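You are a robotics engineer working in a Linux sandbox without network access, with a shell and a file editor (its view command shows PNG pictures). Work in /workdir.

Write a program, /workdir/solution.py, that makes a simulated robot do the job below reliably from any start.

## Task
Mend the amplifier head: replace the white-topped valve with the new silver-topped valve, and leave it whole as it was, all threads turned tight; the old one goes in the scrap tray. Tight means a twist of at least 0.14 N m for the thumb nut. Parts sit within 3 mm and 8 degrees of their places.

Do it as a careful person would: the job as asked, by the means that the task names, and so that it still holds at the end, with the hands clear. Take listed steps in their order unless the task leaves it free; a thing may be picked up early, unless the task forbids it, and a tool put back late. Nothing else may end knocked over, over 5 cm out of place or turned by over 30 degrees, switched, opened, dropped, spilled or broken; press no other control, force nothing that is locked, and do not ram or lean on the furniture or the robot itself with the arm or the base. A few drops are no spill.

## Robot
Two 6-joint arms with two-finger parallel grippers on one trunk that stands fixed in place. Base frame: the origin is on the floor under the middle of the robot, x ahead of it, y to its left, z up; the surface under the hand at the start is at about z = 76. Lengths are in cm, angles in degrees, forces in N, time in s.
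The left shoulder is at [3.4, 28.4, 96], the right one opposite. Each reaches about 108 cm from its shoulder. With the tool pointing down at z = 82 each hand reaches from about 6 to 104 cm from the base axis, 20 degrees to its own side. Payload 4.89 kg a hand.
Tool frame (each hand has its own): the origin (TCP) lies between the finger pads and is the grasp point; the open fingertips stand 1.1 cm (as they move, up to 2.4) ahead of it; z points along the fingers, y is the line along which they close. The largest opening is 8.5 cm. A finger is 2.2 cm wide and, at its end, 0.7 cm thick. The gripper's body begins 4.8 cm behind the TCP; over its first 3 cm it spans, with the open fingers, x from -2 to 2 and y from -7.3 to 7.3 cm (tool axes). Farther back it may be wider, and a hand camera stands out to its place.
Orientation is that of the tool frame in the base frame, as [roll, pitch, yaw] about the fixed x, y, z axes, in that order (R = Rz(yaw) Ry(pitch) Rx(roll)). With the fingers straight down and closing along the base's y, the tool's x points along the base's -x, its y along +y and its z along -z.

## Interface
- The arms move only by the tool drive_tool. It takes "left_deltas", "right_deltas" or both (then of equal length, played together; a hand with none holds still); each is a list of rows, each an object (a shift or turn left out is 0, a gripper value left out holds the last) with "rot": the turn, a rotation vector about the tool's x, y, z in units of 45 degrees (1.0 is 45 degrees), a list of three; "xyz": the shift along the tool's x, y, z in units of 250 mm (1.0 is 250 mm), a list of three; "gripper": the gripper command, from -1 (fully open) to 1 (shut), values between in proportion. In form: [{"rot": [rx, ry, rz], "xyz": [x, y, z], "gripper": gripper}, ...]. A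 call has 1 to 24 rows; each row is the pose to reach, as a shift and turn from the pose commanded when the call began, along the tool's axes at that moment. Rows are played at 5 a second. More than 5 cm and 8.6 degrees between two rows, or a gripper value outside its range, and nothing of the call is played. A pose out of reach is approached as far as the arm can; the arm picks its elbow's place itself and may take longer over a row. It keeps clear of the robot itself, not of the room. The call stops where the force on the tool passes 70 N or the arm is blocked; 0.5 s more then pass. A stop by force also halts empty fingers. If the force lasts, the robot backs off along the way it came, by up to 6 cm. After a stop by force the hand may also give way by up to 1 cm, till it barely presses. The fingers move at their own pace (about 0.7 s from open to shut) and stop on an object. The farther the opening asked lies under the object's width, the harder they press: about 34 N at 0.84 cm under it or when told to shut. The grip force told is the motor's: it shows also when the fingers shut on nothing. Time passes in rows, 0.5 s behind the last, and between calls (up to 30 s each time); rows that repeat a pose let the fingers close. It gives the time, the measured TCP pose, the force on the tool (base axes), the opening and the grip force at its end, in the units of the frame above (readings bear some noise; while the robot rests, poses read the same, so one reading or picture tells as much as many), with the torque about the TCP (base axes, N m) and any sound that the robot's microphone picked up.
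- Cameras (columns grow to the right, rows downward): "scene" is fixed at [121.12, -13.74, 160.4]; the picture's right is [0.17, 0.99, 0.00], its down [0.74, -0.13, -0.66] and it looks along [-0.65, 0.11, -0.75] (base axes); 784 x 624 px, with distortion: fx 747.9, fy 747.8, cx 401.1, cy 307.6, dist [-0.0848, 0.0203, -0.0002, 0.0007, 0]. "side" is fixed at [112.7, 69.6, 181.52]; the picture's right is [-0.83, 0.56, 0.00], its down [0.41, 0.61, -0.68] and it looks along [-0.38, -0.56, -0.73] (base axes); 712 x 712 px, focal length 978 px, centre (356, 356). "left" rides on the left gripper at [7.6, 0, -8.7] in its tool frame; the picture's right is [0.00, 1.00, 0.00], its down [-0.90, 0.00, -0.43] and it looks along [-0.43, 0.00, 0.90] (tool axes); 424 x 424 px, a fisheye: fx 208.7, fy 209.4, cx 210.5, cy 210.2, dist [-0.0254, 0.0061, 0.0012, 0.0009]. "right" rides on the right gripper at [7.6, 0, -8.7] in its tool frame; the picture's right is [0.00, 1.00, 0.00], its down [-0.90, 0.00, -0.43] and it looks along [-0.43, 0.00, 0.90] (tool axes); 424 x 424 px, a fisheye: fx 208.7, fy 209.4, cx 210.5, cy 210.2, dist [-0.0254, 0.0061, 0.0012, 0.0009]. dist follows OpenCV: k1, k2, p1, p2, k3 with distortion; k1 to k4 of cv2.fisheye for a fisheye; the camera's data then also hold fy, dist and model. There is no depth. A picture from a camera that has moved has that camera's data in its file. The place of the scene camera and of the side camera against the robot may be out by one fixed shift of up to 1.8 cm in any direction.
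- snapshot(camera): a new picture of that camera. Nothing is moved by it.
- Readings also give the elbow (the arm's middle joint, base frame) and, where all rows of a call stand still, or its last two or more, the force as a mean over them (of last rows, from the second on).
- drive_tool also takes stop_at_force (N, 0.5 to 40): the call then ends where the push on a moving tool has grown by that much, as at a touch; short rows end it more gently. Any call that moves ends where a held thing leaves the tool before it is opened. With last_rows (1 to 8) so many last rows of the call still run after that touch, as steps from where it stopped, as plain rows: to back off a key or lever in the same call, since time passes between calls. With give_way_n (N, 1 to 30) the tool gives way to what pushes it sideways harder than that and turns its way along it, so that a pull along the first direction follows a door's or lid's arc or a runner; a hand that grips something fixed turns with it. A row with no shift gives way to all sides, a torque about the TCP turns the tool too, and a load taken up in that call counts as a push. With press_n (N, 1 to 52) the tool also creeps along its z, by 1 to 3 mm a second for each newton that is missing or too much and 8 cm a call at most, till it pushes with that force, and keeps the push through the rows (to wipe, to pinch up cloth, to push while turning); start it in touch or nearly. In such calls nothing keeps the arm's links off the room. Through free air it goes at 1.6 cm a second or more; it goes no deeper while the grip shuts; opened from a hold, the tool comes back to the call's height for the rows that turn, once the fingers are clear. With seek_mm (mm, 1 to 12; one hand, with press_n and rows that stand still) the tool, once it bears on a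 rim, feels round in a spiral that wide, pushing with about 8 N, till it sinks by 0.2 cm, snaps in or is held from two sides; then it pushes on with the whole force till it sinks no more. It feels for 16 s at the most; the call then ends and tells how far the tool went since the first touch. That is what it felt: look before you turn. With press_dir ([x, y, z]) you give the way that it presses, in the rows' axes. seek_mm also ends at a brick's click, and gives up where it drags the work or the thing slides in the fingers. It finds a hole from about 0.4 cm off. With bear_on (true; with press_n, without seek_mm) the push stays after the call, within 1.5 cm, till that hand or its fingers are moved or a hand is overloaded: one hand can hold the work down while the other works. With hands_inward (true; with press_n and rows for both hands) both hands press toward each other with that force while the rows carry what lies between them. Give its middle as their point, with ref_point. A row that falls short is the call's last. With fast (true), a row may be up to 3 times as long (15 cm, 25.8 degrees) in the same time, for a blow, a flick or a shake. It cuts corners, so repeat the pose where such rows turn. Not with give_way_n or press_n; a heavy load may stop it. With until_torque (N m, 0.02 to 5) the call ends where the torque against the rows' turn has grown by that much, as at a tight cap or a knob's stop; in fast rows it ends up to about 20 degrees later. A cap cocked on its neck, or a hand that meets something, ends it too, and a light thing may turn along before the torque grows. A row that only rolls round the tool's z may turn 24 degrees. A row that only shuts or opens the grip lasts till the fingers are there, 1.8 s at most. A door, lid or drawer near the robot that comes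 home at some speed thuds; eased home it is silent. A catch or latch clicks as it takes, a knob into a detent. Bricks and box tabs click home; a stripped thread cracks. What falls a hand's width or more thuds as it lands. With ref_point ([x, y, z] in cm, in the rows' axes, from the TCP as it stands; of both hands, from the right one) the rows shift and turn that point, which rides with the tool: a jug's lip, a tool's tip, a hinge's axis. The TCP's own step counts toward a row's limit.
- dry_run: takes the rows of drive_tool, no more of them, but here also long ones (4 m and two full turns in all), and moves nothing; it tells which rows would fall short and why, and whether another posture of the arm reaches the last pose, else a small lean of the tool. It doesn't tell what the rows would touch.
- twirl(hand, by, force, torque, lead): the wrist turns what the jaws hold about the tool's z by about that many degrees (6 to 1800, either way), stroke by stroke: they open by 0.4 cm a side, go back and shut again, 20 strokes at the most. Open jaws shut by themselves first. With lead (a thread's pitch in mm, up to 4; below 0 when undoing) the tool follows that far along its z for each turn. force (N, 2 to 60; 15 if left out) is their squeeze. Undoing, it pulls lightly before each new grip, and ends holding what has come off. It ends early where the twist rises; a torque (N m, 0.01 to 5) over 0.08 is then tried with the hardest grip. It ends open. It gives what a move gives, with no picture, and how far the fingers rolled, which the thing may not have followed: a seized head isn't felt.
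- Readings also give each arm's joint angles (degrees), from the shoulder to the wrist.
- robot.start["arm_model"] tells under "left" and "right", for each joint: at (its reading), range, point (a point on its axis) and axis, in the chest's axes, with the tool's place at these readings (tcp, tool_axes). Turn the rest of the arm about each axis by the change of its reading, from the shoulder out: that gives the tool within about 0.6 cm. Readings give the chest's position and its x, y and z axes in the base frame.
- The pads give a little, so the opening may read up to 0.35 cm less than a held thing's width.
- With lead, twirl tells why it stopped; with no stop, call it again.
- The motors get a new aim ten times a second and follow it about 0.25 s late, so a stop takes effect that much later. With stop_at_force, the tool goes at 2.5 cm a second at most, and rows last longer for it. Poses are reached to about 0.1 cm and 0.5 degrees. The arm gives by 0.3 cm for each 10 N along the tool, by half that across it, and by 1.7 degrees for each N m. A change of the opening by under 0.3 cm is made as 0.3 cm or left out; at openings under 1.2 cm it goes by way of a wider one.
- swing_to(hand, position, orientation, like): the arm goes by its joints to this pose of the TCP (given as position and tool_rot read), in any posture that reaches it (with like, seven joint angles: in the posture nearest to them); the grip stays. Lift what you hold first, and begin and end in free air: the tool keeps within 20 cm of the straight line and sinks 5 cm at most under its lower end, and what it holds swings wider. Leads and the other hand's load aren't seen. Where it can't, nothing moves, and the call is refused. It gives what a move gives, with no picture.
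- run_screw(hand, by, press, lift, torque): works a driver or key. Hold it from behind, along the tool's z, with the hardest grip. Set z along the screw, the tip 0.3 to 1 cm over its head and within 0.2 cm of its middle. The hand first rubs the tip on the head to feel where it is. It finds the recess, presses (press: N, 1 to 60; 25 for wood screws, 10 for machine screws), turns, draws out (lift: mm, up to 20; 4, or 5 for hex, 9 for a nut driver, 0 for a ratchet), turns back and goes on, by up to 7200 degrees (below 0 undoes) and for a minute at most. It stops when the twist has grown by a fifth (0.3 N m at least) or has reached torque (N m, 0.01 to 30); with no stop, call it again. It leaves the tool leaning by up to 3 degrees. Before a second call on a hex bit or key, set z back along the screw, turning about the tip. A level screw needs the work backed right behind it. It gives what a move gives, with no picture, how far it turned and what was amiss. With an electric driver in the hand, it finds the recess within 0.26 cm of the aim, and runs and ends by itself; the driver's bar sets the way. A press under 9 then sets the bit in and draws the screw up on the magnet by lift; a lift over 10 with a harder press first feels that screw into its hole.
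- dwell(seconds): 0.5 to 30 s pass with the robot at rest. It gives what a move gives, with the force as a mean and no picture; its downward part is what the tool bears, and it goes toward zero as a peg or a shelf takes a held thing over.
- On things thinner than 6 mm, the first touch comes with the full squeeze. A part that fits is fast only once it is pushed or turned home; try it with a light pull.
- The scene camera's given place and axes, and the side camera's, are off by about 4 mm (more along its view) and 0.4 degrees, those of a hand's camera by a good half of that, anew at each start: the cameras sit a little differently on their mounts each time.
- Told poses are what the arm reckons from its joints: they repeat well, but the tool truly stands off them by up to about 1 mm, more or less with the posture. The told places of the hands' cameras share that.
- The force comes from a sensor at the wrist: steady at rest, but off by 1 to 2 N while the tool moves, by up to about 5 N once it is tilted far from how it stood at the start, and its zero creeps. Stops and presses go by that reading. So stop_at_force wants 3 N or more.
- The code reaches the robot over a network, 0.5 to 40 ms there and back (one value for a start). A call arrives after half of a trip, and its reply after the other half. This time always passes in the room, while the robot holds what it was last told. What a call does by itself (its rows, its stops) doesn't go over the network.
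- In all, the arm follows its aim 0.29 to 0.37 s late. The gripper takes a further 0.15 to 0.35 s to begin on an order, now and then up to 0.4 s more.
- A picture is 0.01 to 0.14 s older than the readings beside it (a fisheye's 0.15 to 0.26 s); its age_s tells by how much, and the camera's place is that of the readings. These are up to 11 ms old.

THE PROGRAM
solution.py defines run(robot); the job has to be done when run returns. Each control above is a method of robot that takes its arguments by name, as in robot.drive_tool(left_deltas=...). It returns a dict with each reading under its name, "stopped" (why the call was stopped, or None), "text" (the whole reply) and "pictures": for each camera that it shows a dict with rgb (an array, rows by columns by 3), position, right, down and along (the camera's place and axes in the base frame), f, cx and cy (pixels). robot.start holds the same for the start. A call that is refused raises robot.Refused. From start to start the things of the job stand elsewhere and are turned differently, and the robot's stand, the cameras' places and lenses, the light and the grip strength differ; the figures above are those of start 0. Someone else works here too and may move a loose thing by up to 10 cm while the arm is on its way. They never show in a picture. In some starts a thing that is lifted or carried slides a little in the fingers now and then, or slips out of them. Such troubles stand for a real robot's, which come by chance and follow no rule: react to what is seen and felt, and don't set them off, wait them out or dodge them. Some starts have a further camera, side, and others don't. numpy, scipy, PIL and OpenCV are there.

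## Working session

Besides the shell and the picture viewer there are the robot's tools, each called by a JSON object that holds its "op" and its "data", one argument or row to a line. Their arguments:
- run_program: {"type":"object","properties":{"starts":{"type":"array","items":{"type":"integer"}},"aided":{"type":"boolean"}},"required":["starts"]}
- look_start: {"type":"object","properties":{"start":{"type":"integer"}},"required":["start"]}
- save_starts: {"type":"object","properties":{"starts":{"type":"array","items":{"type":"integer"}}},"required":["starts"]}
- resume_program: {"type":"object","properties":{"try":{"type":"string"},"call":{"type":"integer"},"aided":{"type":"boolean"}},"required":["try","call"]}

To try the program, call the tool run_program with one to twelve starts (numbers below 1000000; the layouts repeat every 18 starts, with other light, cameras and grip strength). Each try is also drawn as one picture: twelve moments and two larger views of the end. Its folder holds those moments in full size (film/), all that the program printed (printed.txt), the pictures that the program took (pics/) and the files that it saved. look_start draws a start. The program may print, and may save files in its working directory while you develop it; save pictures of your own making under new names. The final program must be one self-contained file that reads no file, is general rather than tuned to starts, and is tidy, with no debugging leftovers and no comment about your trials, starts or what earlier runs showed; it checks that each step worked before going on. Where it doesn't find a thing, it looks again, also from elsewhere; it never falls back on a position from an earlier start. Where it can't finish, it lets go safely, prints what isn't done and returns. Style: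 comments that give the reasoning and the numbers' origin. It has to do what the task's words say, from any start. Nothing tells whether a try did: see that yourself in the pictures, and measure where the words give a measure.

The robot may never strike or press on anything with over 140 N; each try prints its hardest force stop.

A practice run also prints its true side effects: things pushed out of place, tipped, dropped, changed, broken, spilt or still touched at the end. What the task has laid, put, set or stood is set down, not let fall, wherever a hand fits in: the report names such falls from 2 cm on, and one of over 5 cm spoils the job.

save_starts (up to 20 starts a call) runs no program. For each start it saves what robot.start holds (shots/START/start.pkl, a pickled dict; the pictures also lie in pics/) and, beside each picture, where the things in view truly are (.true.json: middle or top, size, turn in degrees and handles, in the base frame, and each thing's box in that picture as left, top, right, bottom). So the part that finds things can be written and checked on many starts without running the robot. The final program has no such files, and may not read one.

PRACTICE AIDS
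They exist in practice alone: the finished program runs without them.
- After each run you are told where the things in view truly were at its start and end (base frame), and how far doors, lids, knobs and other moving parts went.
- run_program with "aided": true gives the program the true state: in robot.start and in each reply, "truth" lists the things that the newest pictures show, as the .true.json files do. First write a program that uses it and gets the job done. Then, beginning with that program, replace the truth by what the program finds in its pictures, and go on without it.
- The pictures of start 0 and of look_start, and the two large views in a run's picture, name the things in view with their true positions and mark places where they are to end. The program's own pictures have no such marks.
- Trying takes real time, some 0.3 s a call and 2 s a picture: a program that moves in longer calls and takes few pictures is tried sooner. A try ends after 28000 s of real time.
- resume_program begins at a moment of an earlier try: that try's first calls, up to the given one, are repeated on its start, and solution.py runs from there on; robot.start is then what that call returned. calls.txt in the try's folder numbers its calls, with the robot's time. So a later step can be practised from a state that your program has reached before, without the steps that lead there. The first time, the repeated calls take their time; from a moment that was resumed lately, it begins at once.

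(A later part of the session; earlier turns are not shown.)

```bash
cd /workdir; cat src/p3_hand.py src/p4_scene.py
```

```text
# ---------------------------------------------------------------------------------------- hands

WIDE_OPEN = 8.5
TRAVEL_HEIGHT = STUD_TOP + 5.0        # the fingertips, 2.4 cm under the TCP, clear the highest thing
PAD = 0.7                             # a thing is gripped this far up from the fingertips


def fingertip(opening):
    """How far the fingertips stand ahead of the TCP; they swing forward as they close."""
    return float(np.interp(opening, [2.2, 3.2, 6.0, WIDE_OPEN], [2.35, 2.29, 1.84, 1.05]))


@cache
def gripper_balls(opening):
    """The gripper as balls in the tool frame: rows of x, y, z and radius."""
    balls = [(7.6, 0, -8.7, 2.5), (4, 0, -9.5, 2.5)]                             # camera and bracket
    balls += [(0, 0, z, 4.5) for z in (-10, -14, -18)]                           # body and flange
    for side in (-1, 1):
        inner = opening / 2
        balls += [(x, side * (inner + 0.35), fingertip(opening) - 0.35 - back, 0.35)
                  for x in (-0.75, 0, 0.75) for back in (0, 0.7, 1.4)]           # fingertips
        balls += [(0, side * (inner + 0.7), fingertip(opening) - 3.3, 1.1),      # fingers and their links
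                  (0, side * (inner + 1.3), fingertip(opening) - 5.0, 1.6),
                  (0, side * 5.3, -6.8, 2.0), (0, side * 2.0, -6.8, 2.0)]
    return np.array(balls, float)


def clearance(centres, radii, things):
    """The least distance from a set of balls to any of the things; leading axes are kept."""
    least = np.full(centres.shape[:-2], np.inf)
    for thing in things:
        least = np.minimum(least, (thing.distance(centres) - radii).min(axis=-1))
    return least


class Hand:
    """One arm with its gripper and camera."""

    # From robot.start['arm_model']: upper arm plus forearm less a little, as a straight elbow
    # follows badly; the wrist's three links; the last joint's range less a little.
    STRETCH, WRIST_ASIDE, WRIST_LINK, WRIST_TO_TCP, ROLL_RANGE = 80.7, 13.4, 10.0, 24.2, 165.0
    CROSSING = 20.0       # how far past the robot's middle it may work: 25 cm short of the resting hand

    def __init__(self, robot, name):
        self.robot, self.name = robot, name
        self.side = 1 if name == 'left' else -1
        self.base = np.add(robot.start['chest position'], robot.start['arm_model'][name]['point'][0])
        self.rest = Pose(np.array([48.0, 45.0 * self.side, TABLE + 34]))        # out of the other's way
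        self.mount = np.zeros(6)      # its camera's error
        self.studs = None             # the right and the left nut's top, as this arm reckons them
        self.held_width = None
        self.heard = ''               # all sounds so far
        self.read(robot.start)
        self.resume()

    @property
    def stud(self):
        """Where the stud on this hand's side comes out of the cage."""
        return at_height(self.studs[int(self.side > 0)], CAGE_TOP)

    # ---- what the arm can do

    def wrist(self, pose):
        """For a pose: the bearing of the arm, the wrist's two joints, and the last joint's angle."""
        axes = pose.axes
        second = pose.place - self.WRIST_TO_TCP * axes[:, 2]
        aside = np.arcsin(min(1.0, self.WRIST_ASIDE / gap(second, self.base)))
        arm = bearing(second - self.base) + self.side * np.degrees(aside)
        link = np.cross(axes[:, 2], heading(arm + 90))
        link /= np.linalg.norm(link)
        roll = pose.yaw - arm
        roll += wrap(bearing(-link @ axes) - roll)
        return arm, second - self.WRIST_LINK * link, second, roll

    def overreach(self, pose):
        arm, first, _, _ = self.wrist(pose)
        return np.hypot((first - self.base) @ heading(arm), first[2] - self.base[2]) - self.STRETCH

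    def reaches(self, pose, spare=0.0):
        _, first, second, roll = self.wrist(pose)
        return (self.overreach(pose) < -spare and abs(roll) < self.ROLL_RANGE - 5 * spare
                and max(-self.side * pose.place[1], -self.side * second[1]) < self.CROSSING - spare
                and first[2] > TABLE + 10)           # the joint's housing stays off the bench

    def unwound(self, pose):
        """The same pose, with the yaw that lies within the wrist's range."""
        arm = self.wrist(pose)[0]
        return replace(pose, yaw=arm + wrap(pose.yaw - arm))

    def drawn_in(self, pose):
        """The pose, brought nearer to the shoulder if it is out of reach."""
        while self.overreach(pose) > 0:
            pose = pose.shifted(0.5 * heading(bearing(self.base - pose.place)))
        return pose

    def balls(self, pose, opening):
        """Centres and radii of balls that fill gripper and wrist at a pose."""
        balls = gripper_balls(opening)
        _, first, second, _ = self.wrist(pose)
        return np.vstack([first, second, pose.place + balls[:, :3] @ pose.axes.T]), np.r_[7.0, 7.0, balls[:, 3]]

    # ---- readings

    def read(self, reply):
        self.reply = reply
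        self.place = np.array(reply[f'{self.name}_position'], float)
        self.axes = Rotation.from_euler('xyz', reply[f'{self.name}_tool_rot'], degrees=True).as_matrix()
        self.width = reply[f'{self.name}_width']
        self.heard += f' {reply.get("heard") or ""}'
        return reply

    def resume(self):
        """Go on from where the tool is. Rows count from the last aim, which a stop leaves about here."""
        self.aim = self.place, self.axes
        joints = self.reply[f'{self.name}_joint angles']
        wound = self.side * (joints[-1] - joints[0])         # the two arms mirror each other
        yaw = wound + wrap(bearing(self.axes[:, 1]) - 90 - wound)
        lean = np.degrees(np.arctan2(-self.axes[:, 2] @ heading(yaw), -self.axes[2, 2]))
        self.pose = Pose(self.place, yaw, lean)

    def look(self):
        self.play([self.pose] * 2)                   # the picture is up to 0.26 s old: be at rest
        picture = self.robot.snapshot(camera=self.name)['pictures'][self.name]
        return View(picture).mounted(self.mount)

    # ---- moves

    def rows(self, poses, opening=None):
        place, axes = self.aim
        grip = {} if opening is None else {'gripper': 1 - 2 * opening / WIDE_OPEN}
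        rows, rot = [], np.zeros(3)
        for pose in poses:
            # Past half a turn the shortest rotation vector flips over: take the one that carries on.
            short = Rotation.from_matrix(axes.T @ pose.axes).as_rotvec(degrees=True)
            long = short * (1 - 360 / max(np.linalg.norm(short), 1e-9))
            rot = long if np.linalg.norm(long - rot) < np.linalg.norm(short - rot) else short
            rows.append({'xyz': ((pose.place - place) @ axes / 25).tolist(), 'rot': (rot / 45).tolist(), **grip})
        return {f'{self.name}_deltas': rows}

    def can_carry(self, start, way):
        """Whether the arm can get to a pose and follow a way from there. The robot also knows its own body."""
        def some(poses, count):                      # 24 rows in all
            return [poses[k] for k in np.linspace(0, len(poses) - 1, count).round().astype(int)]

        try:
            return 'fall short' not in self.robot.dry_run(**self.rows(some(self.way_to(start), 9) + some(way, 15)))['text']
        except self.robot.Refused:                   # more than two full turns in all
            return False

    def play(self, poses, opening=None, **options):
        """One call of drive_tool. Returns why it was stopped, or None."""
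        reply = self.read(self.robot.drive_tool(**self.rows(poses, opening), **options))
        dbg_call(self, poses, opening, options) #dbg
        fell_short = 'out of reach' in reply['text']
        if reply['stopped'] or fell_short or 'press_n' in options or np.linalg.norm(self.place - poses[-1].place) > 0.4:
            self.resume()
        else:
            self.pose, self.aim = poses[-1], (poses[-1].place, poses[-1].axes)
        if self.held_width and (self.width < self.held_width - 0.7 or 'left the tool' in (reply['stopped'] or '')):
            dbg_lost(self) #dbg
            raise Lost('it has slipped out of the fingers')
        if fell_short:
            raise Trouble(f'the {self.name} hand does not reach far enough')
        return reply['stopped']

    def line(self, start, goal, step, roll_step=7.0):
        """Evenly spaced poses; a row may go 5 cm and 8.6 degrees."""
        swing = np.hypot((goal.yaw - start.yaw) / roll_step, (goal.lean - start.lean) / 7.0)
        count = int(np.ceil(max(np.linalg.norm(goal.place - start.place) / step, swing, 1)))
        return [start.toward(goal, k / count) for k in range(1, count + 1)]

    def follow(self, poses, opening=None, **options):
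        for k in range(0, len(poses), 24):
            stopped = self.play(poses[k:k + 24], opening, **options)
            if stopped:
                return stopped
        return None

    def glide(self, poses, opening=None):
        """A move through free air."""
        stopped = self.follow(poses, opening)
        if stopped:
            raise Trouble(f'the {self.name} hand was stopped: {stopped}')

    def move(self, goal, opening=None, step=2.0):
        self.glide(self.line(self.pose, goal, step), opening)

    def raised(self, pose, height):
        return self.drawn_in(pose.at(max(pose.place[2], height)))

    def way_to(self, goal, height=TRAVEL_HEIGHT):
        """The poses across at a safe height and down to a goal."""
        across = [self.drawn_in(pose) for pose in self.line(self.raised(self.pose, height), self.raised(goal, height), 3.5)]
        return across + self.line(across[-1], goal, 3.0)

    def travel(self, goal, opening=WIDE_OPEN, height=TRAVEL_HEIGHT):
        """Take the empty hand to a goal. It rises before the fingers move."""
        if height > self.pose.place[2] + 0.3:
            self.move(self.raised(self.pose, height), step=4.0)
        self.glide(self.way_to(goal, height), opening)

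    def feel(self, goal, force=4.0, step=0.2):
        """A slow straight move that ends at a touch. Returns whether there was one."""
        return self.follow(self.line(self.pose, goal, step), stop_at_force=force) is not None

    def true_up(self):
        """Let the next rows count from the measured pose, to make up for the millimetre that the joints lag."""
        self.aim = self.place, self.axes

    def press(self, force, poses=None, **options):
        """Push straight down with a force, standing still or through poses."""
        return self.play(poses or [self.pose] * 4, press_n=force, press_dir=(-UP @ self.aim[1]).tolist(), **options)

    def open(self, opening):
        self.held_width = None
        self.play([self.pose] * 2, opening)

    def grasp(self, width):
        """Shut the fingers on a thing that is about so wide."""
        self.play([self.pose] * 2, 0.0)
        if abs(self.width - width) > 0.5:
            raise Lost(f'the fingers closed to {self.width} cm, not on the thing')
        self.held_width = self.width

    def release(self, opening):
        """Let go and draw back along the fingers, slowly at first so as not to upset the thing."""
        self.open(opening)
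        self.move(self.pose.back(2), step=0.5)
        self.move(self.drawn_in(self.pose.back(3)))

    def let_go(self):
        """End a grip that has failed. What is still between the fingers is first lowered till it rests."""
        if self.held_width:
            opening, self.held_width = min(self.held_width + 1.6, WIDE_OPEN), None
            self.play([self.pose] * 4)               # time for the fingers to shut on nothing
            if self.width > 0.5:
                self.held_width = self.width
                with contextlib.suppress(Lost):
                    self.feel(self.pose.at(TABLE + 1.0), step=0.5)
            self.release(opening)

    def twirl(self, by, **options):
        """Turn a nut along its thread. Returns why that ended (or '') and how far the fingers rolled."""
        self.held_width = None
        lead = THREAD_PITCH_MM if by > 0 else -THREAD_PITCH_MM
        reply = self.read(self.robot.twirl(hand=self.name, by=by, lead=lead, **options))
        dbg_call(self, None, None, dict(options, by=by)) #dbg
        self.resume()
        return reply['stopped'] or '', abs(reply.get('fingers rolled', 0.0))


@dataclass(frozen=True, eq=False)
class Hold:
    """A way for a hand to grip a named thing where it lies."""
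    hand: Hand
    name: str
    thing: Thing
    pose: Pose
    width: float

    @property
    def opening(self):
        return min(self.width + 1.6, WIDE_OPEN)

    def carried(self, points, pose):
        """Where points of the thing come to when the hand takes it to a pose."""
        return pose.place + (points - self.pose.place) @ self.pose.axes @ pose.axes.T

    def load(self, pose):
        return self.carried(self.thing.points, pose)

    def at(self, pose):
        """The same hold, taken to a pose with the same lean."""
        thing = Thing(self.thing.shape, self.carried(self.thing.place, pose), self.thing.yaw + pose.yaw - self.pose.yaw)
        return replace(self, thing=thing, pose=pose)

    def onto(self, spot, turned=0.0, tipped=0.0):
        """The pose that rests the thing on a spot, turned about the vertical and tipped about the pads' line."""
        pose = Pose(spot, self.pose.yaw + turned, self.pose.lean + tipped)
        return self.hand.unwound(pose.shifted(spot - foot_of(self.load(pose))))


# ---------------------------------------------------------------------------- what is on the bench

@dataclass(frozen=True)
class Kind:
    """How a loose thing is known in a picture."""
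    colour: object
    least: dict           # for each way of resting that can be seen, the score to reach: two thirds of a true fit's


VALVE_KIND = Kind(is_grey, {LYING_VALVE: 0.45, STANDING_VALVE: 0.55})
NUT_KIND = Kind(is_brass, {NUT: 0.6, NUT_ON_RIM: 0.6})
KINDS = {'new valve': VALVE_KIND, 'old valve': VALVE_KIND, 'kept valve': VALVE_KIND,
         'right nut': NUT_KIND, 'left nut': NUT_KIND,
         'cage': Kind(is_grey, {CAGE: 0.5, CAGE_ON_SIDE: 0.28, CAGE_ON_END: 0.35, CAGE_ON_BACK: 0.35}),
         'tray': Kind(is_yellow, {TRAY: 0.5}),
         'holder': Kind(is_pale, {HOLDER: 0.5})}
LOOKS_LIKE = {NUT_UPSIDE_DOWN: NUT}
BOXES = 'tray', 'holder'                  # low, and coloured like nothing else
SHELVES = 'chassis', 'right transformer', 'left transformer', 'cage'      # a thing may come to lie on these


class Scene:
    """The things on the bench, and the looking that finds them."""

    def __init__(self, robot):
        self.hands = self.right, self.left = Hand(robot, 'right'), Hand(robot, 'left')
        self.things = {}          # by name, all whose place is known
        self.last_seen = {}       # how the others last were, which tells where to look first
        self.bench = Patch([65.0, 0.0, TABLE], 60, 0.5)
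        self.bare = None          # the bench's cells that are free of clutter
        self.beyond_edge = []     # the floor, which is as dull as the grey things

    @property
    def amp(self):
        return self.things['chassis']

    def others(self, name, above=TABLE):
        """All but the named thing that stand higher than a level."""
        return [thing for other, thing in self.things.items() if other != name and thing.top > above + 0.15]

    def screens(self, name, floor):
        """The things that may hide the named one or be taken for it."""
        return [thing for thing in self.others(name, floor + 0.5) if thing.shape not in (TRAY, HOLDER)] + self.beyond_edge

    def floor_under(self, place):
        shelves = [self.things[name] for name in SHELVES if name in self.things]
        return max([TABLE] + [shelf.top for shelf in shelves if shelf.distance(at_height(place, shelf.top)) < 0.3])

    def room(self, name):
        """For each cell of the bench, how far it is from everything but the named thing."""
        taken = self.bench.cover([part for thing in self.others(name) for part in thing.parts()]) > 0
        return ndimage.distance_transform_edt(self.bare & ~taken) * self.bench.cell

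    def nearer_hand(self, place):
        return min(self.hands, key=lambda hand: gap(hand.base, place))

    def use(self, hand):
        """Get the other hand out of this one's way."""
        for other in self.hands:
            if other is not hand and gap(other.pose.place, other.rest.place) > 1:
                other.travel(other.rest)
        return hand

    def look_at(self, place, yaw=0.0, height=TABLE + 26, hand=None):
        """A view from over a place. It also keeps the places of tray and holder up to date."""
        hand = self.use(hand or self.nearer_hand(place))
        pose = Pose(at_height(place + 1.5 * heading(yaw), height))
        arm = hand.wrist(pose)[0]
        hand.travel(hand.drawn_in(replace(pose, yaw=arm + np.clip(wrap(yaw - arm), -150, 150))))
        view = hand.look()
        for name in BOXES if self.things else ():
            for box in self.spot(name, view, TABLE, most=2):
                # A view from the side places it less well; that counts only if it shows a move.
                known = self.things.get(name)
                if view.sees(box.points).all() and (not known or box.score > known.score - 0.05 or gap(box.place, known.place) > 2):
                    self.things[name] = box
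                break
        return view

    def spot(self, name, view, floor, most=6, strictness=1.0):
        """What in a view may be the named thing, resting at a height; the likeliest first."""
        kind, hidden = KINDS[name], self.screens(name, floor)
        return [guess for shape, least in kind.least.items()
                for guess in search(view, shape, kind.colour, hidden, at_height(view.position, floor), most)
                if guess.score > strictness * least]

    def away_from_amp(self, place):
        """The yaw that puts the camera on the side of a place where the amp hides least."""
        x, y, _ = (place - self.amp.place) @ turn('z', self.amp.yaw)
        return self.amp.yaw + bearing([np.clip(x, -13, 13) - x, -y])

    # ---- at the start

    def survey(self):
        """Find the amp by its red deck and its nuts, learn each camera's error and map the bench."""
        nuts, views = self.find_nuts(), []
        for hand in self.hands:
            views += self.calibrate(hand, nuts)
            nuts = hand.studs
        seats = [self.cage_seat(hand) for hand in self.hands]
        seat = replace(seats[0], place=(seats[0].place + seats[1].place) / 2, yaw=(seats[0].yaw + seats[1].yaw) / 2)
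        self.things = {'chassis': Thing(CHASSIS, at_height(seat.place, TABLE), seat.yaw), 'cage': seat}
        for hand in self.hands:
            self.things[f'{hand.name} transformer'] = Thing(
                TRANSFORMERS[hand.name], seat.point([hand.side * 10.15, -1.3, 0]), seat.yaw)
            self.things[f'{hand.name} stud'] = Thing(STUD, at_height(hand.stud, DECK_TOP), seat.yaw)
            self.things[f'{hand.name} nut'] = Thing(NUT, hand.stud)
        for hand in self.hands[::-1]:
            for x, y, yaw in ((8, -12, -150), (26, 0, 0)):
                views.append(self.look_at(self.amp.point([x * hand.side, y, 0]), yaw * hand.side, hand=hand))
        # Each view votes on the cells that it sees steeply, the more so the steeper.
        votes = sum(evidence(view, self.bench, is_bench, self.things.values()) * (1.2 - np.linalg.norm(
            (self.bench.points - view.position)[..., :2], axis=-1) / (view.position[2] - TABLE)).clip(0) for view in views)
        self.bare = ndimage.binary_closing(votes > 0)
        edge = np.percentile((self.bench.points[self.bare] - self.amp.place) @ heading(self.amp.yaw + 90), 99) + 0.7
        self.beyond_edge = [replace(self.amp, shape=Shape([block(140.0, 50.0, 0.0, 0.0, y=edge + 25.0)]))]
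        dbg('edge', edge); dbg_map(self) #dbg
        self.last_seen = {'new valve': Thing(LYING_VALVE, self.amp.point([26, 0, 0])),      # the places that were
                          'tray': Thing(TRAY, self.amp.point([-26, 0, 0]))}                 # just looked over

    def find_nuts(self):
        for place in ((70, -8), (70, 20), (55, -30)):
            deck = find_deck(self.look_at(at_height(place, TABLE), height=TABLE + 32))
            for yaw, height in () if deck is None else ((0, 8), (-70, 6), (70, 6), (0, 12)):
                if nuts := find_nut_pair(self.look_at(deck, yaw, NUT_TOP + height, self.right), deck):
                    return nuts
        raise Trouble('the amplifier is not to be found')

    def calibrate(self, hand, nuts):
        """Look at the nuts from just over the hand's own, as the arm's error changes with its posture."""
        over = Pose(nuts[self.hands.index(hand)] + UP * 3.4)
        views = [self.look_at(np.mean(nuts, axis=0), height=NUT_TOP + 8, hand=hand)]
        for turns in ((-135, -45, 45, 135), (90, 0, -90)):
            for turned in turns:
                hand.travel(hand.drawn_in(replace(over, yaw=hand.wrist(over)[0] + turned)), height=over.place[2])
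                views.append(hand.look())
            if solved := solve_mount(views, nuts):
                hand.mount, hand.studs = solved
                dbg('mount', hand.name, hand.mount, hand.studs) #dbg
                return [view.mounted(hand.mount) for view in views]
        raise Trouble('the thumb nuts are not seen well enough')

    @staticmethod
    def cage_seat(hand):
        return Thing(CAGE, at_height(hand.studs.mean(axis=0), DECK_TOP), bearing(hand.studs[1] - hand.studs[0]), seated=True)

    # ---- loose things

    def find(self, name):
        """Look for a loose thing where it last was, then all round the amp.

        At last a poorer fit will do where it was, as it may be leaning on something.
        """
        last = self.things.pop(name, None) or self.last_seen[name]
        ring = [self.amp.point([x, y, 0]) for x, y in ((0, 11), (0, -9), (20, 8), (-20, 8), (20, -12), (-20, -12),
                                                      (38, 0), (-36, 0), (0, -24))]
        places = [last.place] + sorted(ring, key=lambda place: gap(place, last.place))
        for place, strictness in [(place, 1.0) for place in places] + [(last.place, 0.7)]:
            view = self.look_at(place, self.away_from_amp(place))
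            floors = {TABLE} | {self.things[shelf].top for shelf in SHELVES if shelf in self.things}
            guesses = [guess for floor in floors for guess in self.spot(name, view, floor, strictness=strictness)
                       if abs(self.floor_under(guess.place) - floor) < 0.1 and (strictness == 1 or gap(guess.place, place) < 10)]
            dbg('find', name, [(dbg_shape(g), g.place, g.yaw, g.score) for g in guesses]) #dbg
            guesses.sort(key=lambda guess: guess.score / KINDS[name].least[guess.shape])
            while guesses:
                guess = guesses.pop()
                if thing := self.confirm(name, guess, strictness):
                    # Of the yaws that look alike, the one nearest to the last is the likeliest.
                    self.things[name] = replace(thing, yaw=last.yaw + wrap(thing.yaw - last.yaw, thing.shape.period or 360))
                    dbg_truth(name, thing) #dbg
                    return self.things[name]
                guesses = [other for other in guesses if gap(other.place, guess.place) > 3]
        raise Trouble(f'the {name} is not to be found')

    def confirm(self, name, guess, strictness):
        """Look from two sides: only the right shape at the right height fits both views in one place."""
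        least, yaw = KINDS[name].least, self.away_from_amp(guess.place)
        views = [self.look_at(guess.place, yaw + turned, max(TRAVEL_HEIGHT, guess.top + 11)) for turned in (-45, 45)]
        fits = [self.sight(name, views, Thing(shape, guess.place)) for shape in least]
        dbg('confirm', [(dbg_shape(f), f.place, f.yaw, f.score) for f in fits]) #dbg
        fits = [thing for thing in fits if thing.score > strictness * least[thing.shape]]
        return max(fits, key=lambda thing: thing.score, default=None)

    def sight(self, name, views, guess):
        """The named thing as the views show it near a guess; with no score if it is the wrong valve."""
        thing = fit(views, guess, KINDS[name].colour, self.screens(name, guess.place[2]), 6.0)
        if thing.shape is LYING_VALVE:
            thing = top_end_first(views, thing)
        if KINDS[name] is VALVE_KIND:
            dbg('  whiteness', [whiteness(view, thing) for view in views]) #dbg
            if (np.mean([whiteness(view, thing) for view in views]) > WHITE) != (name == 'old valve'):
                return replace(thing, score=0.0)
        return thing
```

```bash
cd /workdir; cat src/p5_handling.py
```

```text
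# ------------------------------------------------------------------ taking things from here to there

LEANS = 0, 8, -8, 16, -16, 24, -24        # upright if it can be; a lean adds to the reach
CLUTTER = 3.0                             # the height of the tools and odds on the bench
SLANT = 45.0                              # half of the quarter turn that rights a thing


class Handling(Scene):
    """A goal is a function that gives, for a hold, the poses that would put its thing where it is wanted."""

    def __init__(self, robot):
        super().__init__(robot)
        self.misses = 0           # grips that have failed in a row

    # ---- planning

    def leeway(self, hold, pose, spare=0.3):
        """How clear of other things the open hand comes to a pose, up to 1 cm; -1 if it can't work there."""
        hand = hold.hand
        if not (hand.reaches(pose, spare) and hand.reaches(pose.back(2), spare)):
            return -1.0
        floor = hold.load(pose)[:, 2].min()
        centres, radii = hand.balls(pose, hold.opening)
        if (centres[:, 2] - radii).min() < floor + 0.1 or not hand.reaches(self.lifted(hold, pose), spare):
            return -1.0
        approach = np.arange(0, 7, 2)[:, None, None] * pose.axes[:, 2]
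        return min(1.0, clearance(centres - approach, radii, self.others(hold.name, floor)).min())

    def lifted(self, hold, pose):
        """The pose at the least height to which hand and load can come down and still be clear."""
        centres, radii = hold.hand.balls(pose, hold.width)
        load = hold.load(pose)
        load = np.vstack([load, load - UP * min(1.5, np.ptp(load, axis=0).max() / 5)])      # it may slide in the fingers
        centres, radii = np.vstack([centres, load]), np.r_[radii, np.zeros(len(load))]
        # From over the highest thing down to just over the clutter.
        rises = np.arange(STUD_TOP + 1.0, TABLE + CLUTTER + 0.5, -0.5) - (centres[:, 2] - radii).min()
        clear = clearance(centres + rises[:, None, None] * UP, radii, self.others(hold.name)) > 0.9
        return pose.shifted(UP * rises[max(np.cumprod(clear).sum() - 1, 0)])

    def route(self, hold, start, goal, spare=0.0):
        """The poses from over start to over goal, straight or round the amp, whichever keeps the load lower."""
        hand, across = hold.hand, heading(self.amp.yaw + 90)
        best, least = None, np.inf
        for aside, toll in ((None, 0.0), (-8.5, 2.0), (8.5, 2.5)):
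            corners = [] if aside is None else [
                pose.shifted(across * (aside - (foot_of(hold.load(pose)) - self.amp.place) @ across)) for pose in (start, goal)]
            stops = [start, *corners, goal]
            way = [start] + [pose for a, b in zip(stops, stops[1:]) for pose in hand.line(a, b, 1.5)]
            # Rise a step early and sink a step late, as the arm cuts corners; then smooth it to ramps.
            heights = ndimage.maximum_filter1d([self.lifted(hold, pose).place[2] for pose in way], 3)
            heights = (heights - 1.5 * np.abs(np.subtract.outer(range(len(way)), range(len(way))))).max(axis=1)
            way = [pose.at(height) for pose, height in zip(way, heights)]
            if heights.max() + toll < least and all(hand.reaches(pose, spare) for pose in way):
                best, least = way, heights.max() + toll
        return best

    def holds(self, name, thing, leans, turns=None, spare=0.3):
        """The holds that can be had on a thing: by lean, then by hand, then the roomiest and least twisted.

        A shape's later grips are second choices.
        """
        turns = turns or range(0, 360, min(thing.shape.period or 45, 180))
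        for lean, hand in itertools.product(leans, sorted(self.hands, key=lambda hand: gap(hand.base, thing.place))):
            rated = []
            for (rank, (x, z, width)), turned in itertools.product(enumerate(thing.shape.grips), turns):
                facing = thing if thing.shape.period else replace(thing, yaw=thing.yaw + turned)
                pose = hand.unwound(Pose(facing.point([x, 0, z]), thing.yaw + turned, lean).back(fingertip(width) - PAD))
                hold = Hold(hand, name, facing, pose, width)
                if (leeway := self.leeway(hold, pose, spare)) > spare / 2:
                    rated.append((0.2 * rank - leeway, abs(hand.wrist(pose)[3]), hold))
            yield from (hold for *_, hold in sorted(rated, key=lambda entry: entry[:2]))

    def plan(self, holds, goal):
        """The first of the holds that leads to the goal, with the pose there; None if none does."""
        for hold in holds:
            ways = (way + [pose] for pose in goal(hold) if (way := self.route(hold, hold.pose, pose, 0.3)))
            for way in itertools.islice(ways, 4):
                if self.use(hold.hand).can_carry(hold.pose, way):
                    return hold, way[-1]
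                dbg('dry run says no', hold.name, hold.hand.name, hold.pose.place, hold.pose.yaw, hold.pose.lean, way[-1].place, way[-1].yaw, way[-1].lean, _D['dry']) #dbg
        return None

    def roomiest(self, hold, poses):
        """Those of the poses that the hand can work at, the roomiest and least turned first."""
        rated = sorted(((self.leeway(hold, pose), pose) for pose in poses),
                       key=lambda pair: (-pair[0], abs(pair[1].yaw - hold.pose.yaw)))
        return [pose for leeway, pose in rated if leeway > 0.15]

    def in_place_of(self, hold, target):
        """The poses that make the held thing lie like a target: the same way round, unless it is round."""
        if hold.thing.shape is not target.shape:
            return []
        turns = [target.yaw - hold.thing.yaw] if target.shape.period else target.yaw - hold.pose.yaw + np.arange(0, 360, 45)
        return self.roomiest(hold, [hold.onto(target.place, turned) for turned in turns])

    def on_bench(self, near, tipped=0.0, suits=lambda thing: True, cramped=False):
        """The goal of a free spot near a place. Only if room is short, it may lie between the amp and the bench's edge."""
        margin, forward, within = (1.0, 14.0, 40.0) if cramped else (2.0, 4.0, 20.0)

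        def goal(hold):
            room = self.room(hold.name)
            spots = self.bench.points[::3, ::3][room[::3, ::3] > margin + 1.0]
            spots = spots[(spots - self.amp.place) @ heading(self.amp.yaw + 90) < forward]
            # A thing that is stood up has to stay in reach of an upright hand.
            spots = [spot for spot in spots if gap(spot, near) < within
                     and not (tipped and hold.hand.overreach(Pose(at_height(spot, TRAVEL_HEIGHT))) > 0)]
            for spot in sorted(spots, key=lambda spot: gap(spot, near)):
                for turned in sorted(range(-180, 180, 30), key=abs):
                    pose = hold.onto(spot, turned, tipped)
                    if room[self.bench.index(hold.load(pose))].min() <= margin or self.leeway(hold, pose, 1.0) < margin / 2 - 0.1:
                        continue
                    centres, radii = hold.hand.balls(pose, hold.opening)
                    off_clutter = (centres[:, 2] - radii > TABLE + CLUTTER) | (room[self.bench.index(centres)] > radii)
                    if off_clutter.all() and suits(hold.at(pose).thing):
                        yield pose
        return goal

    # ---- doing

    def take(self, hold):
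        """Grip a thing. If it is loose it may have been moved, so look once more from just short of it."""
        hand, name, thing = self.use(hold.hand), hold.name, hold.thing
        self.misses += 1
        hover = hold.pose.back(6)
        while clearance(*hand.balls(hover, WIDE_OPEN), self.others(name)) < 0.5:
            hover = hover.back(1)
        hand.travel(hand.drawn_in(hover))
        if not thing.seated:
            seen = fit([hand.look()], thing, KINDS[name].colour, self.screens(name, thing.place[2]), 1.5)
            twist = wrap(seen.yaw - thing.yaw, min(thing.shape.period, 180)) if thing.shape.period else 0.0
            dbg('take', name, thing.place, thing.yaw, '->', seen.place, seen.yaw, seen.score, hand.name, hold.pose.yaw, hold.pose.lean); dbg_truth(name, seen) #dbg
            if seen.score < 0.85 * KINDS[name].least[LOOKS_LIKE.get(thing.shape, thing.shape)] or gap(seen.place, thing.place) > 1.2 or abs(twist) > 15:
                raise Lost(f'the {name} is not where it was')
            hold = hold.at(Pose(seen.place + turn('z', twist) @ (hold.pose.place - thing.place),
                                hold.pose.yaw + twist, hold.pose.lean))
        hand.move(hand.drawn_in(hold.pose.back(5)), hold.opening)
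        hand.open(hold.opening)
        hand.true_up()
        try:
            # A touch in the last half centimetre only means that it lies on a tray's floor or the like.
            if hand.feel(hold.pose, force=6.0, step=0.4) and np.linalg.norm(hand.place - hold.pose.place) > 0.5:
                raise Lost('the fingers met something on their way down')
            hand.grasp(hold.width)
        except Lost:
            hand.release(hold.opening)
            raise
        dbg_held(hold, 'grasp') #dbg
        self.misses = 0
        return hold

    def carry(self, hold, goal):
        """Take the held thing to just over a goal, no higher than needed: if it slips, it then falls least."""
        hand = hold.hand
        self.things.pop(hold.name, None)
        way = self.route(hold, hand.pose, goal)
        if way is None:
            raise Lost(f'there is no way to carry the {hold.name} by this grip')
        dbg('carry', hold.name, hand.name, hand.pose.place, '->', goal.place, goal.yaw, goal.lean, 'lowest max', max(hold.load(p)[:, 2].min() for p in way), len(way)) #dbg
        try:
            hand.move(hand.pose.toward(way[0], min(1.0, 1.5 / max(way[0].place[2] - hand.pose.place[2], 1e-3))), step=0.4)
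            hand.move(way[0])
            hand.glide(way[1:])
        finally:
            self.last_seen[hold.name] = hold.at(hand.pose).thing
        dbg_held(hold, 'carried') #dbg

    def set_down(self, hold, pose, choosy=True):
        """Lower the held thing till it rests, at about a pose, and let go."""
        hand = hold.hand
        hand.move(pose.at(min(hand.pose.place[2], pose.place[2] + 3.5)))
        if not hand.feel(pose.shifted(-UP * 1.0), force=3.5):
            raise Trouble(f'there is nothing to set the {hold.name} on')
        dbg('set down', hand.place - pose.place) #dbg
        if choosy and hand.place[2] > pose.place[2] + 1.8:   # more than a slide in the fingers: the spot is taken
            self.bare &= self.bench.cover([hold.load(pose)]) == 0
            return self.set_aside(hold)
        hand.release(hold.opening)
        if pose.lean == hold.pose.lean:              # one that was tipped has to be looked at anew
            self.things[hold.name] = hold.at(pose).thing

    def shift(self, hold, pose):
        self.carry(hold, pose)
        self.set_down(hold, pose)

    def set_aside(self, hold):
        """Put a thing that will not go in back on the bench, for a new grip."""
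        goals = (self.on_bench(hold.thing.place, cramped=cramped) for cramped in (False, True))
        pose = next((pose for goal in goals for pose in goal(hold) if self.route(hold, hold.hand.pose, pose)), None)
        if pose is None:
            raise Trouble(f'there is no room for the {hold.name}')
        self.carry(hold, pose)
        self.set_down(hold, pose, choosy=False)

    def forget(self, name):
        """A thing is not where it was thought to be: free the hand, and look for it when it is next wanted."""
        if name in self.things:
            self.last_seen[name] = self.things.pop(name)
        for hand in self.hands:
            hand.let_go()

    def bring(self, name, goal, put, leans=LEANS, prepare=lambda: None):
        """Take a thing to a goal, where put(hold, pose) does the rest. Begin anew whenever it is lost."""
        for _ in range(16):
            try:
                if name not in self.things:
                    self.find(name)
                prepare()
                thing = self.things[name]
                if self.misses > 1:
                    self.nudge(name)
                elif move := self.plan(self.holds(name, thing, leans), goal):
                    hold = self.take(move[0])
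                    self.carry(hold, move[1])
                    return put(hold, move[1])
                else:
                    self.rearrange(name, goal, leans)
            except Again as trouble:
                dbg('again', name, trouble) #dbg
                if isinstance(trouble, Lost):
                    self.forget(name)
        raise Trouble(f'the {name} could not be put in its place')

    def rearrange(self, name, goal, leans):
        """No hold leads to the goal: right the thing, or lay it where the next hold can be had."""
        thing = self.things[name]
        heads = thing.shape.heads

        def handy(laid):
            if heads:
                return any(self.holds(name, laid, [SLANT], heads, 1.5))
            return any(goal(hold) for hold in self.holds(name, laid, leans, spare=1.5))

        for cramped in (False, True):
            move = heads and self.plan(self.holds(name, thing, [SLANT], heads), self.on_bench(thing.place, -2 * SLANT, cramped=cramped))
            move = move or self.plan(self.holds(name, thing, (*LEANS, SLANT)), self.on_bench(thing.place, suits=handy, cramped=cramped))
            if move:
                return self.shift(self.take(move[0]), move[1])
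        return self.make_room(name) or self.nudge(name)

    def make_room(self, name):
        """If no finger fits between a thing and the holder, slide the holder a little away."""
        thing, holder = self.things[name], self.things.get('holder')
        if holder is None or holder.distance(thing.points).min() > 2.0:
            return False
        aside = heading(thing.yaw + 90)
        shift = 2.0 * aside * np.sign((holder.place - thing.place) @ aside)
        holds = [hold for hold in self.holds('holder', holder, [0]) if self.leeway(hold, hold.pose.shifted(shift)) > 0.15]
        if not holds:
            return False
        hold = self.take(holds[0])
        hold.hand.feel(hold.pose.shifted(shift), force=8.0)
        self.things['holder'] = hold.at(hold.hand.pose).thing
        hold.hand.release(hold.opening)
        self.forget(name)
        return True

    def nudge(self, name):
        """Push a thing that cannot be gripped as it lies out into the open, where it comes to rest flat."""
        thing, room, others = self.things[name], self.room(name), self.others(name)
        hand = self.use(self.nearer_hand(thing.place))
        arm = hand.wrist(Pose(thing.place))[0]
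        size = np.ptp(thing.points, axis=0)
        pushes = []
        for way, share in itertools.product(map(heading, thing.yaw + np.arange(0, 360, 45)), (0.45, 0.7)):
            behind = thing.place + way * ((thing.points - thing.place) @ way).min() + UP * (share * size[2] + fingertip(0))
            pose = Pose(behind, arm + wrap(bearing(way) + 90 - arm, 180))         # a finger's flat side ahead
            start, end = pose.shifted(-3.0 * way), pose.shifted((1.0 + 0.6 * size.max()) * way)
            if all(hand.reaches(pose) and clearance(*hand.balls(pose, 0.0), others) > 0.3 for pose in hand.line(start, end, 1.0)):
                space = room[self.bench.index(thing.points + end.place - behind)].clip(0, 5)
                pushes.append((space.min() + space.mean() - share, start, end))
        if thing.seated or not pushes:
            raise Trouble(f'the {name} lies where the fingers do not fit')
        _, start, end = max(pushes, key=lambda push: push[0])
        dbg('nudge', name, start.place, end.place) #dbg
        hand.travel(start.at(max(TRAVEL_HEIGHT, thing.top + 5.0)), 0.0)
        if not hand.feel(start, step=0.5):
            hand.feel(end, force=6.0, step=0.5)
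            hand.move(hand.pose.toward(start, 0.2))
        self.misses = 0
        self.forget(name)
```

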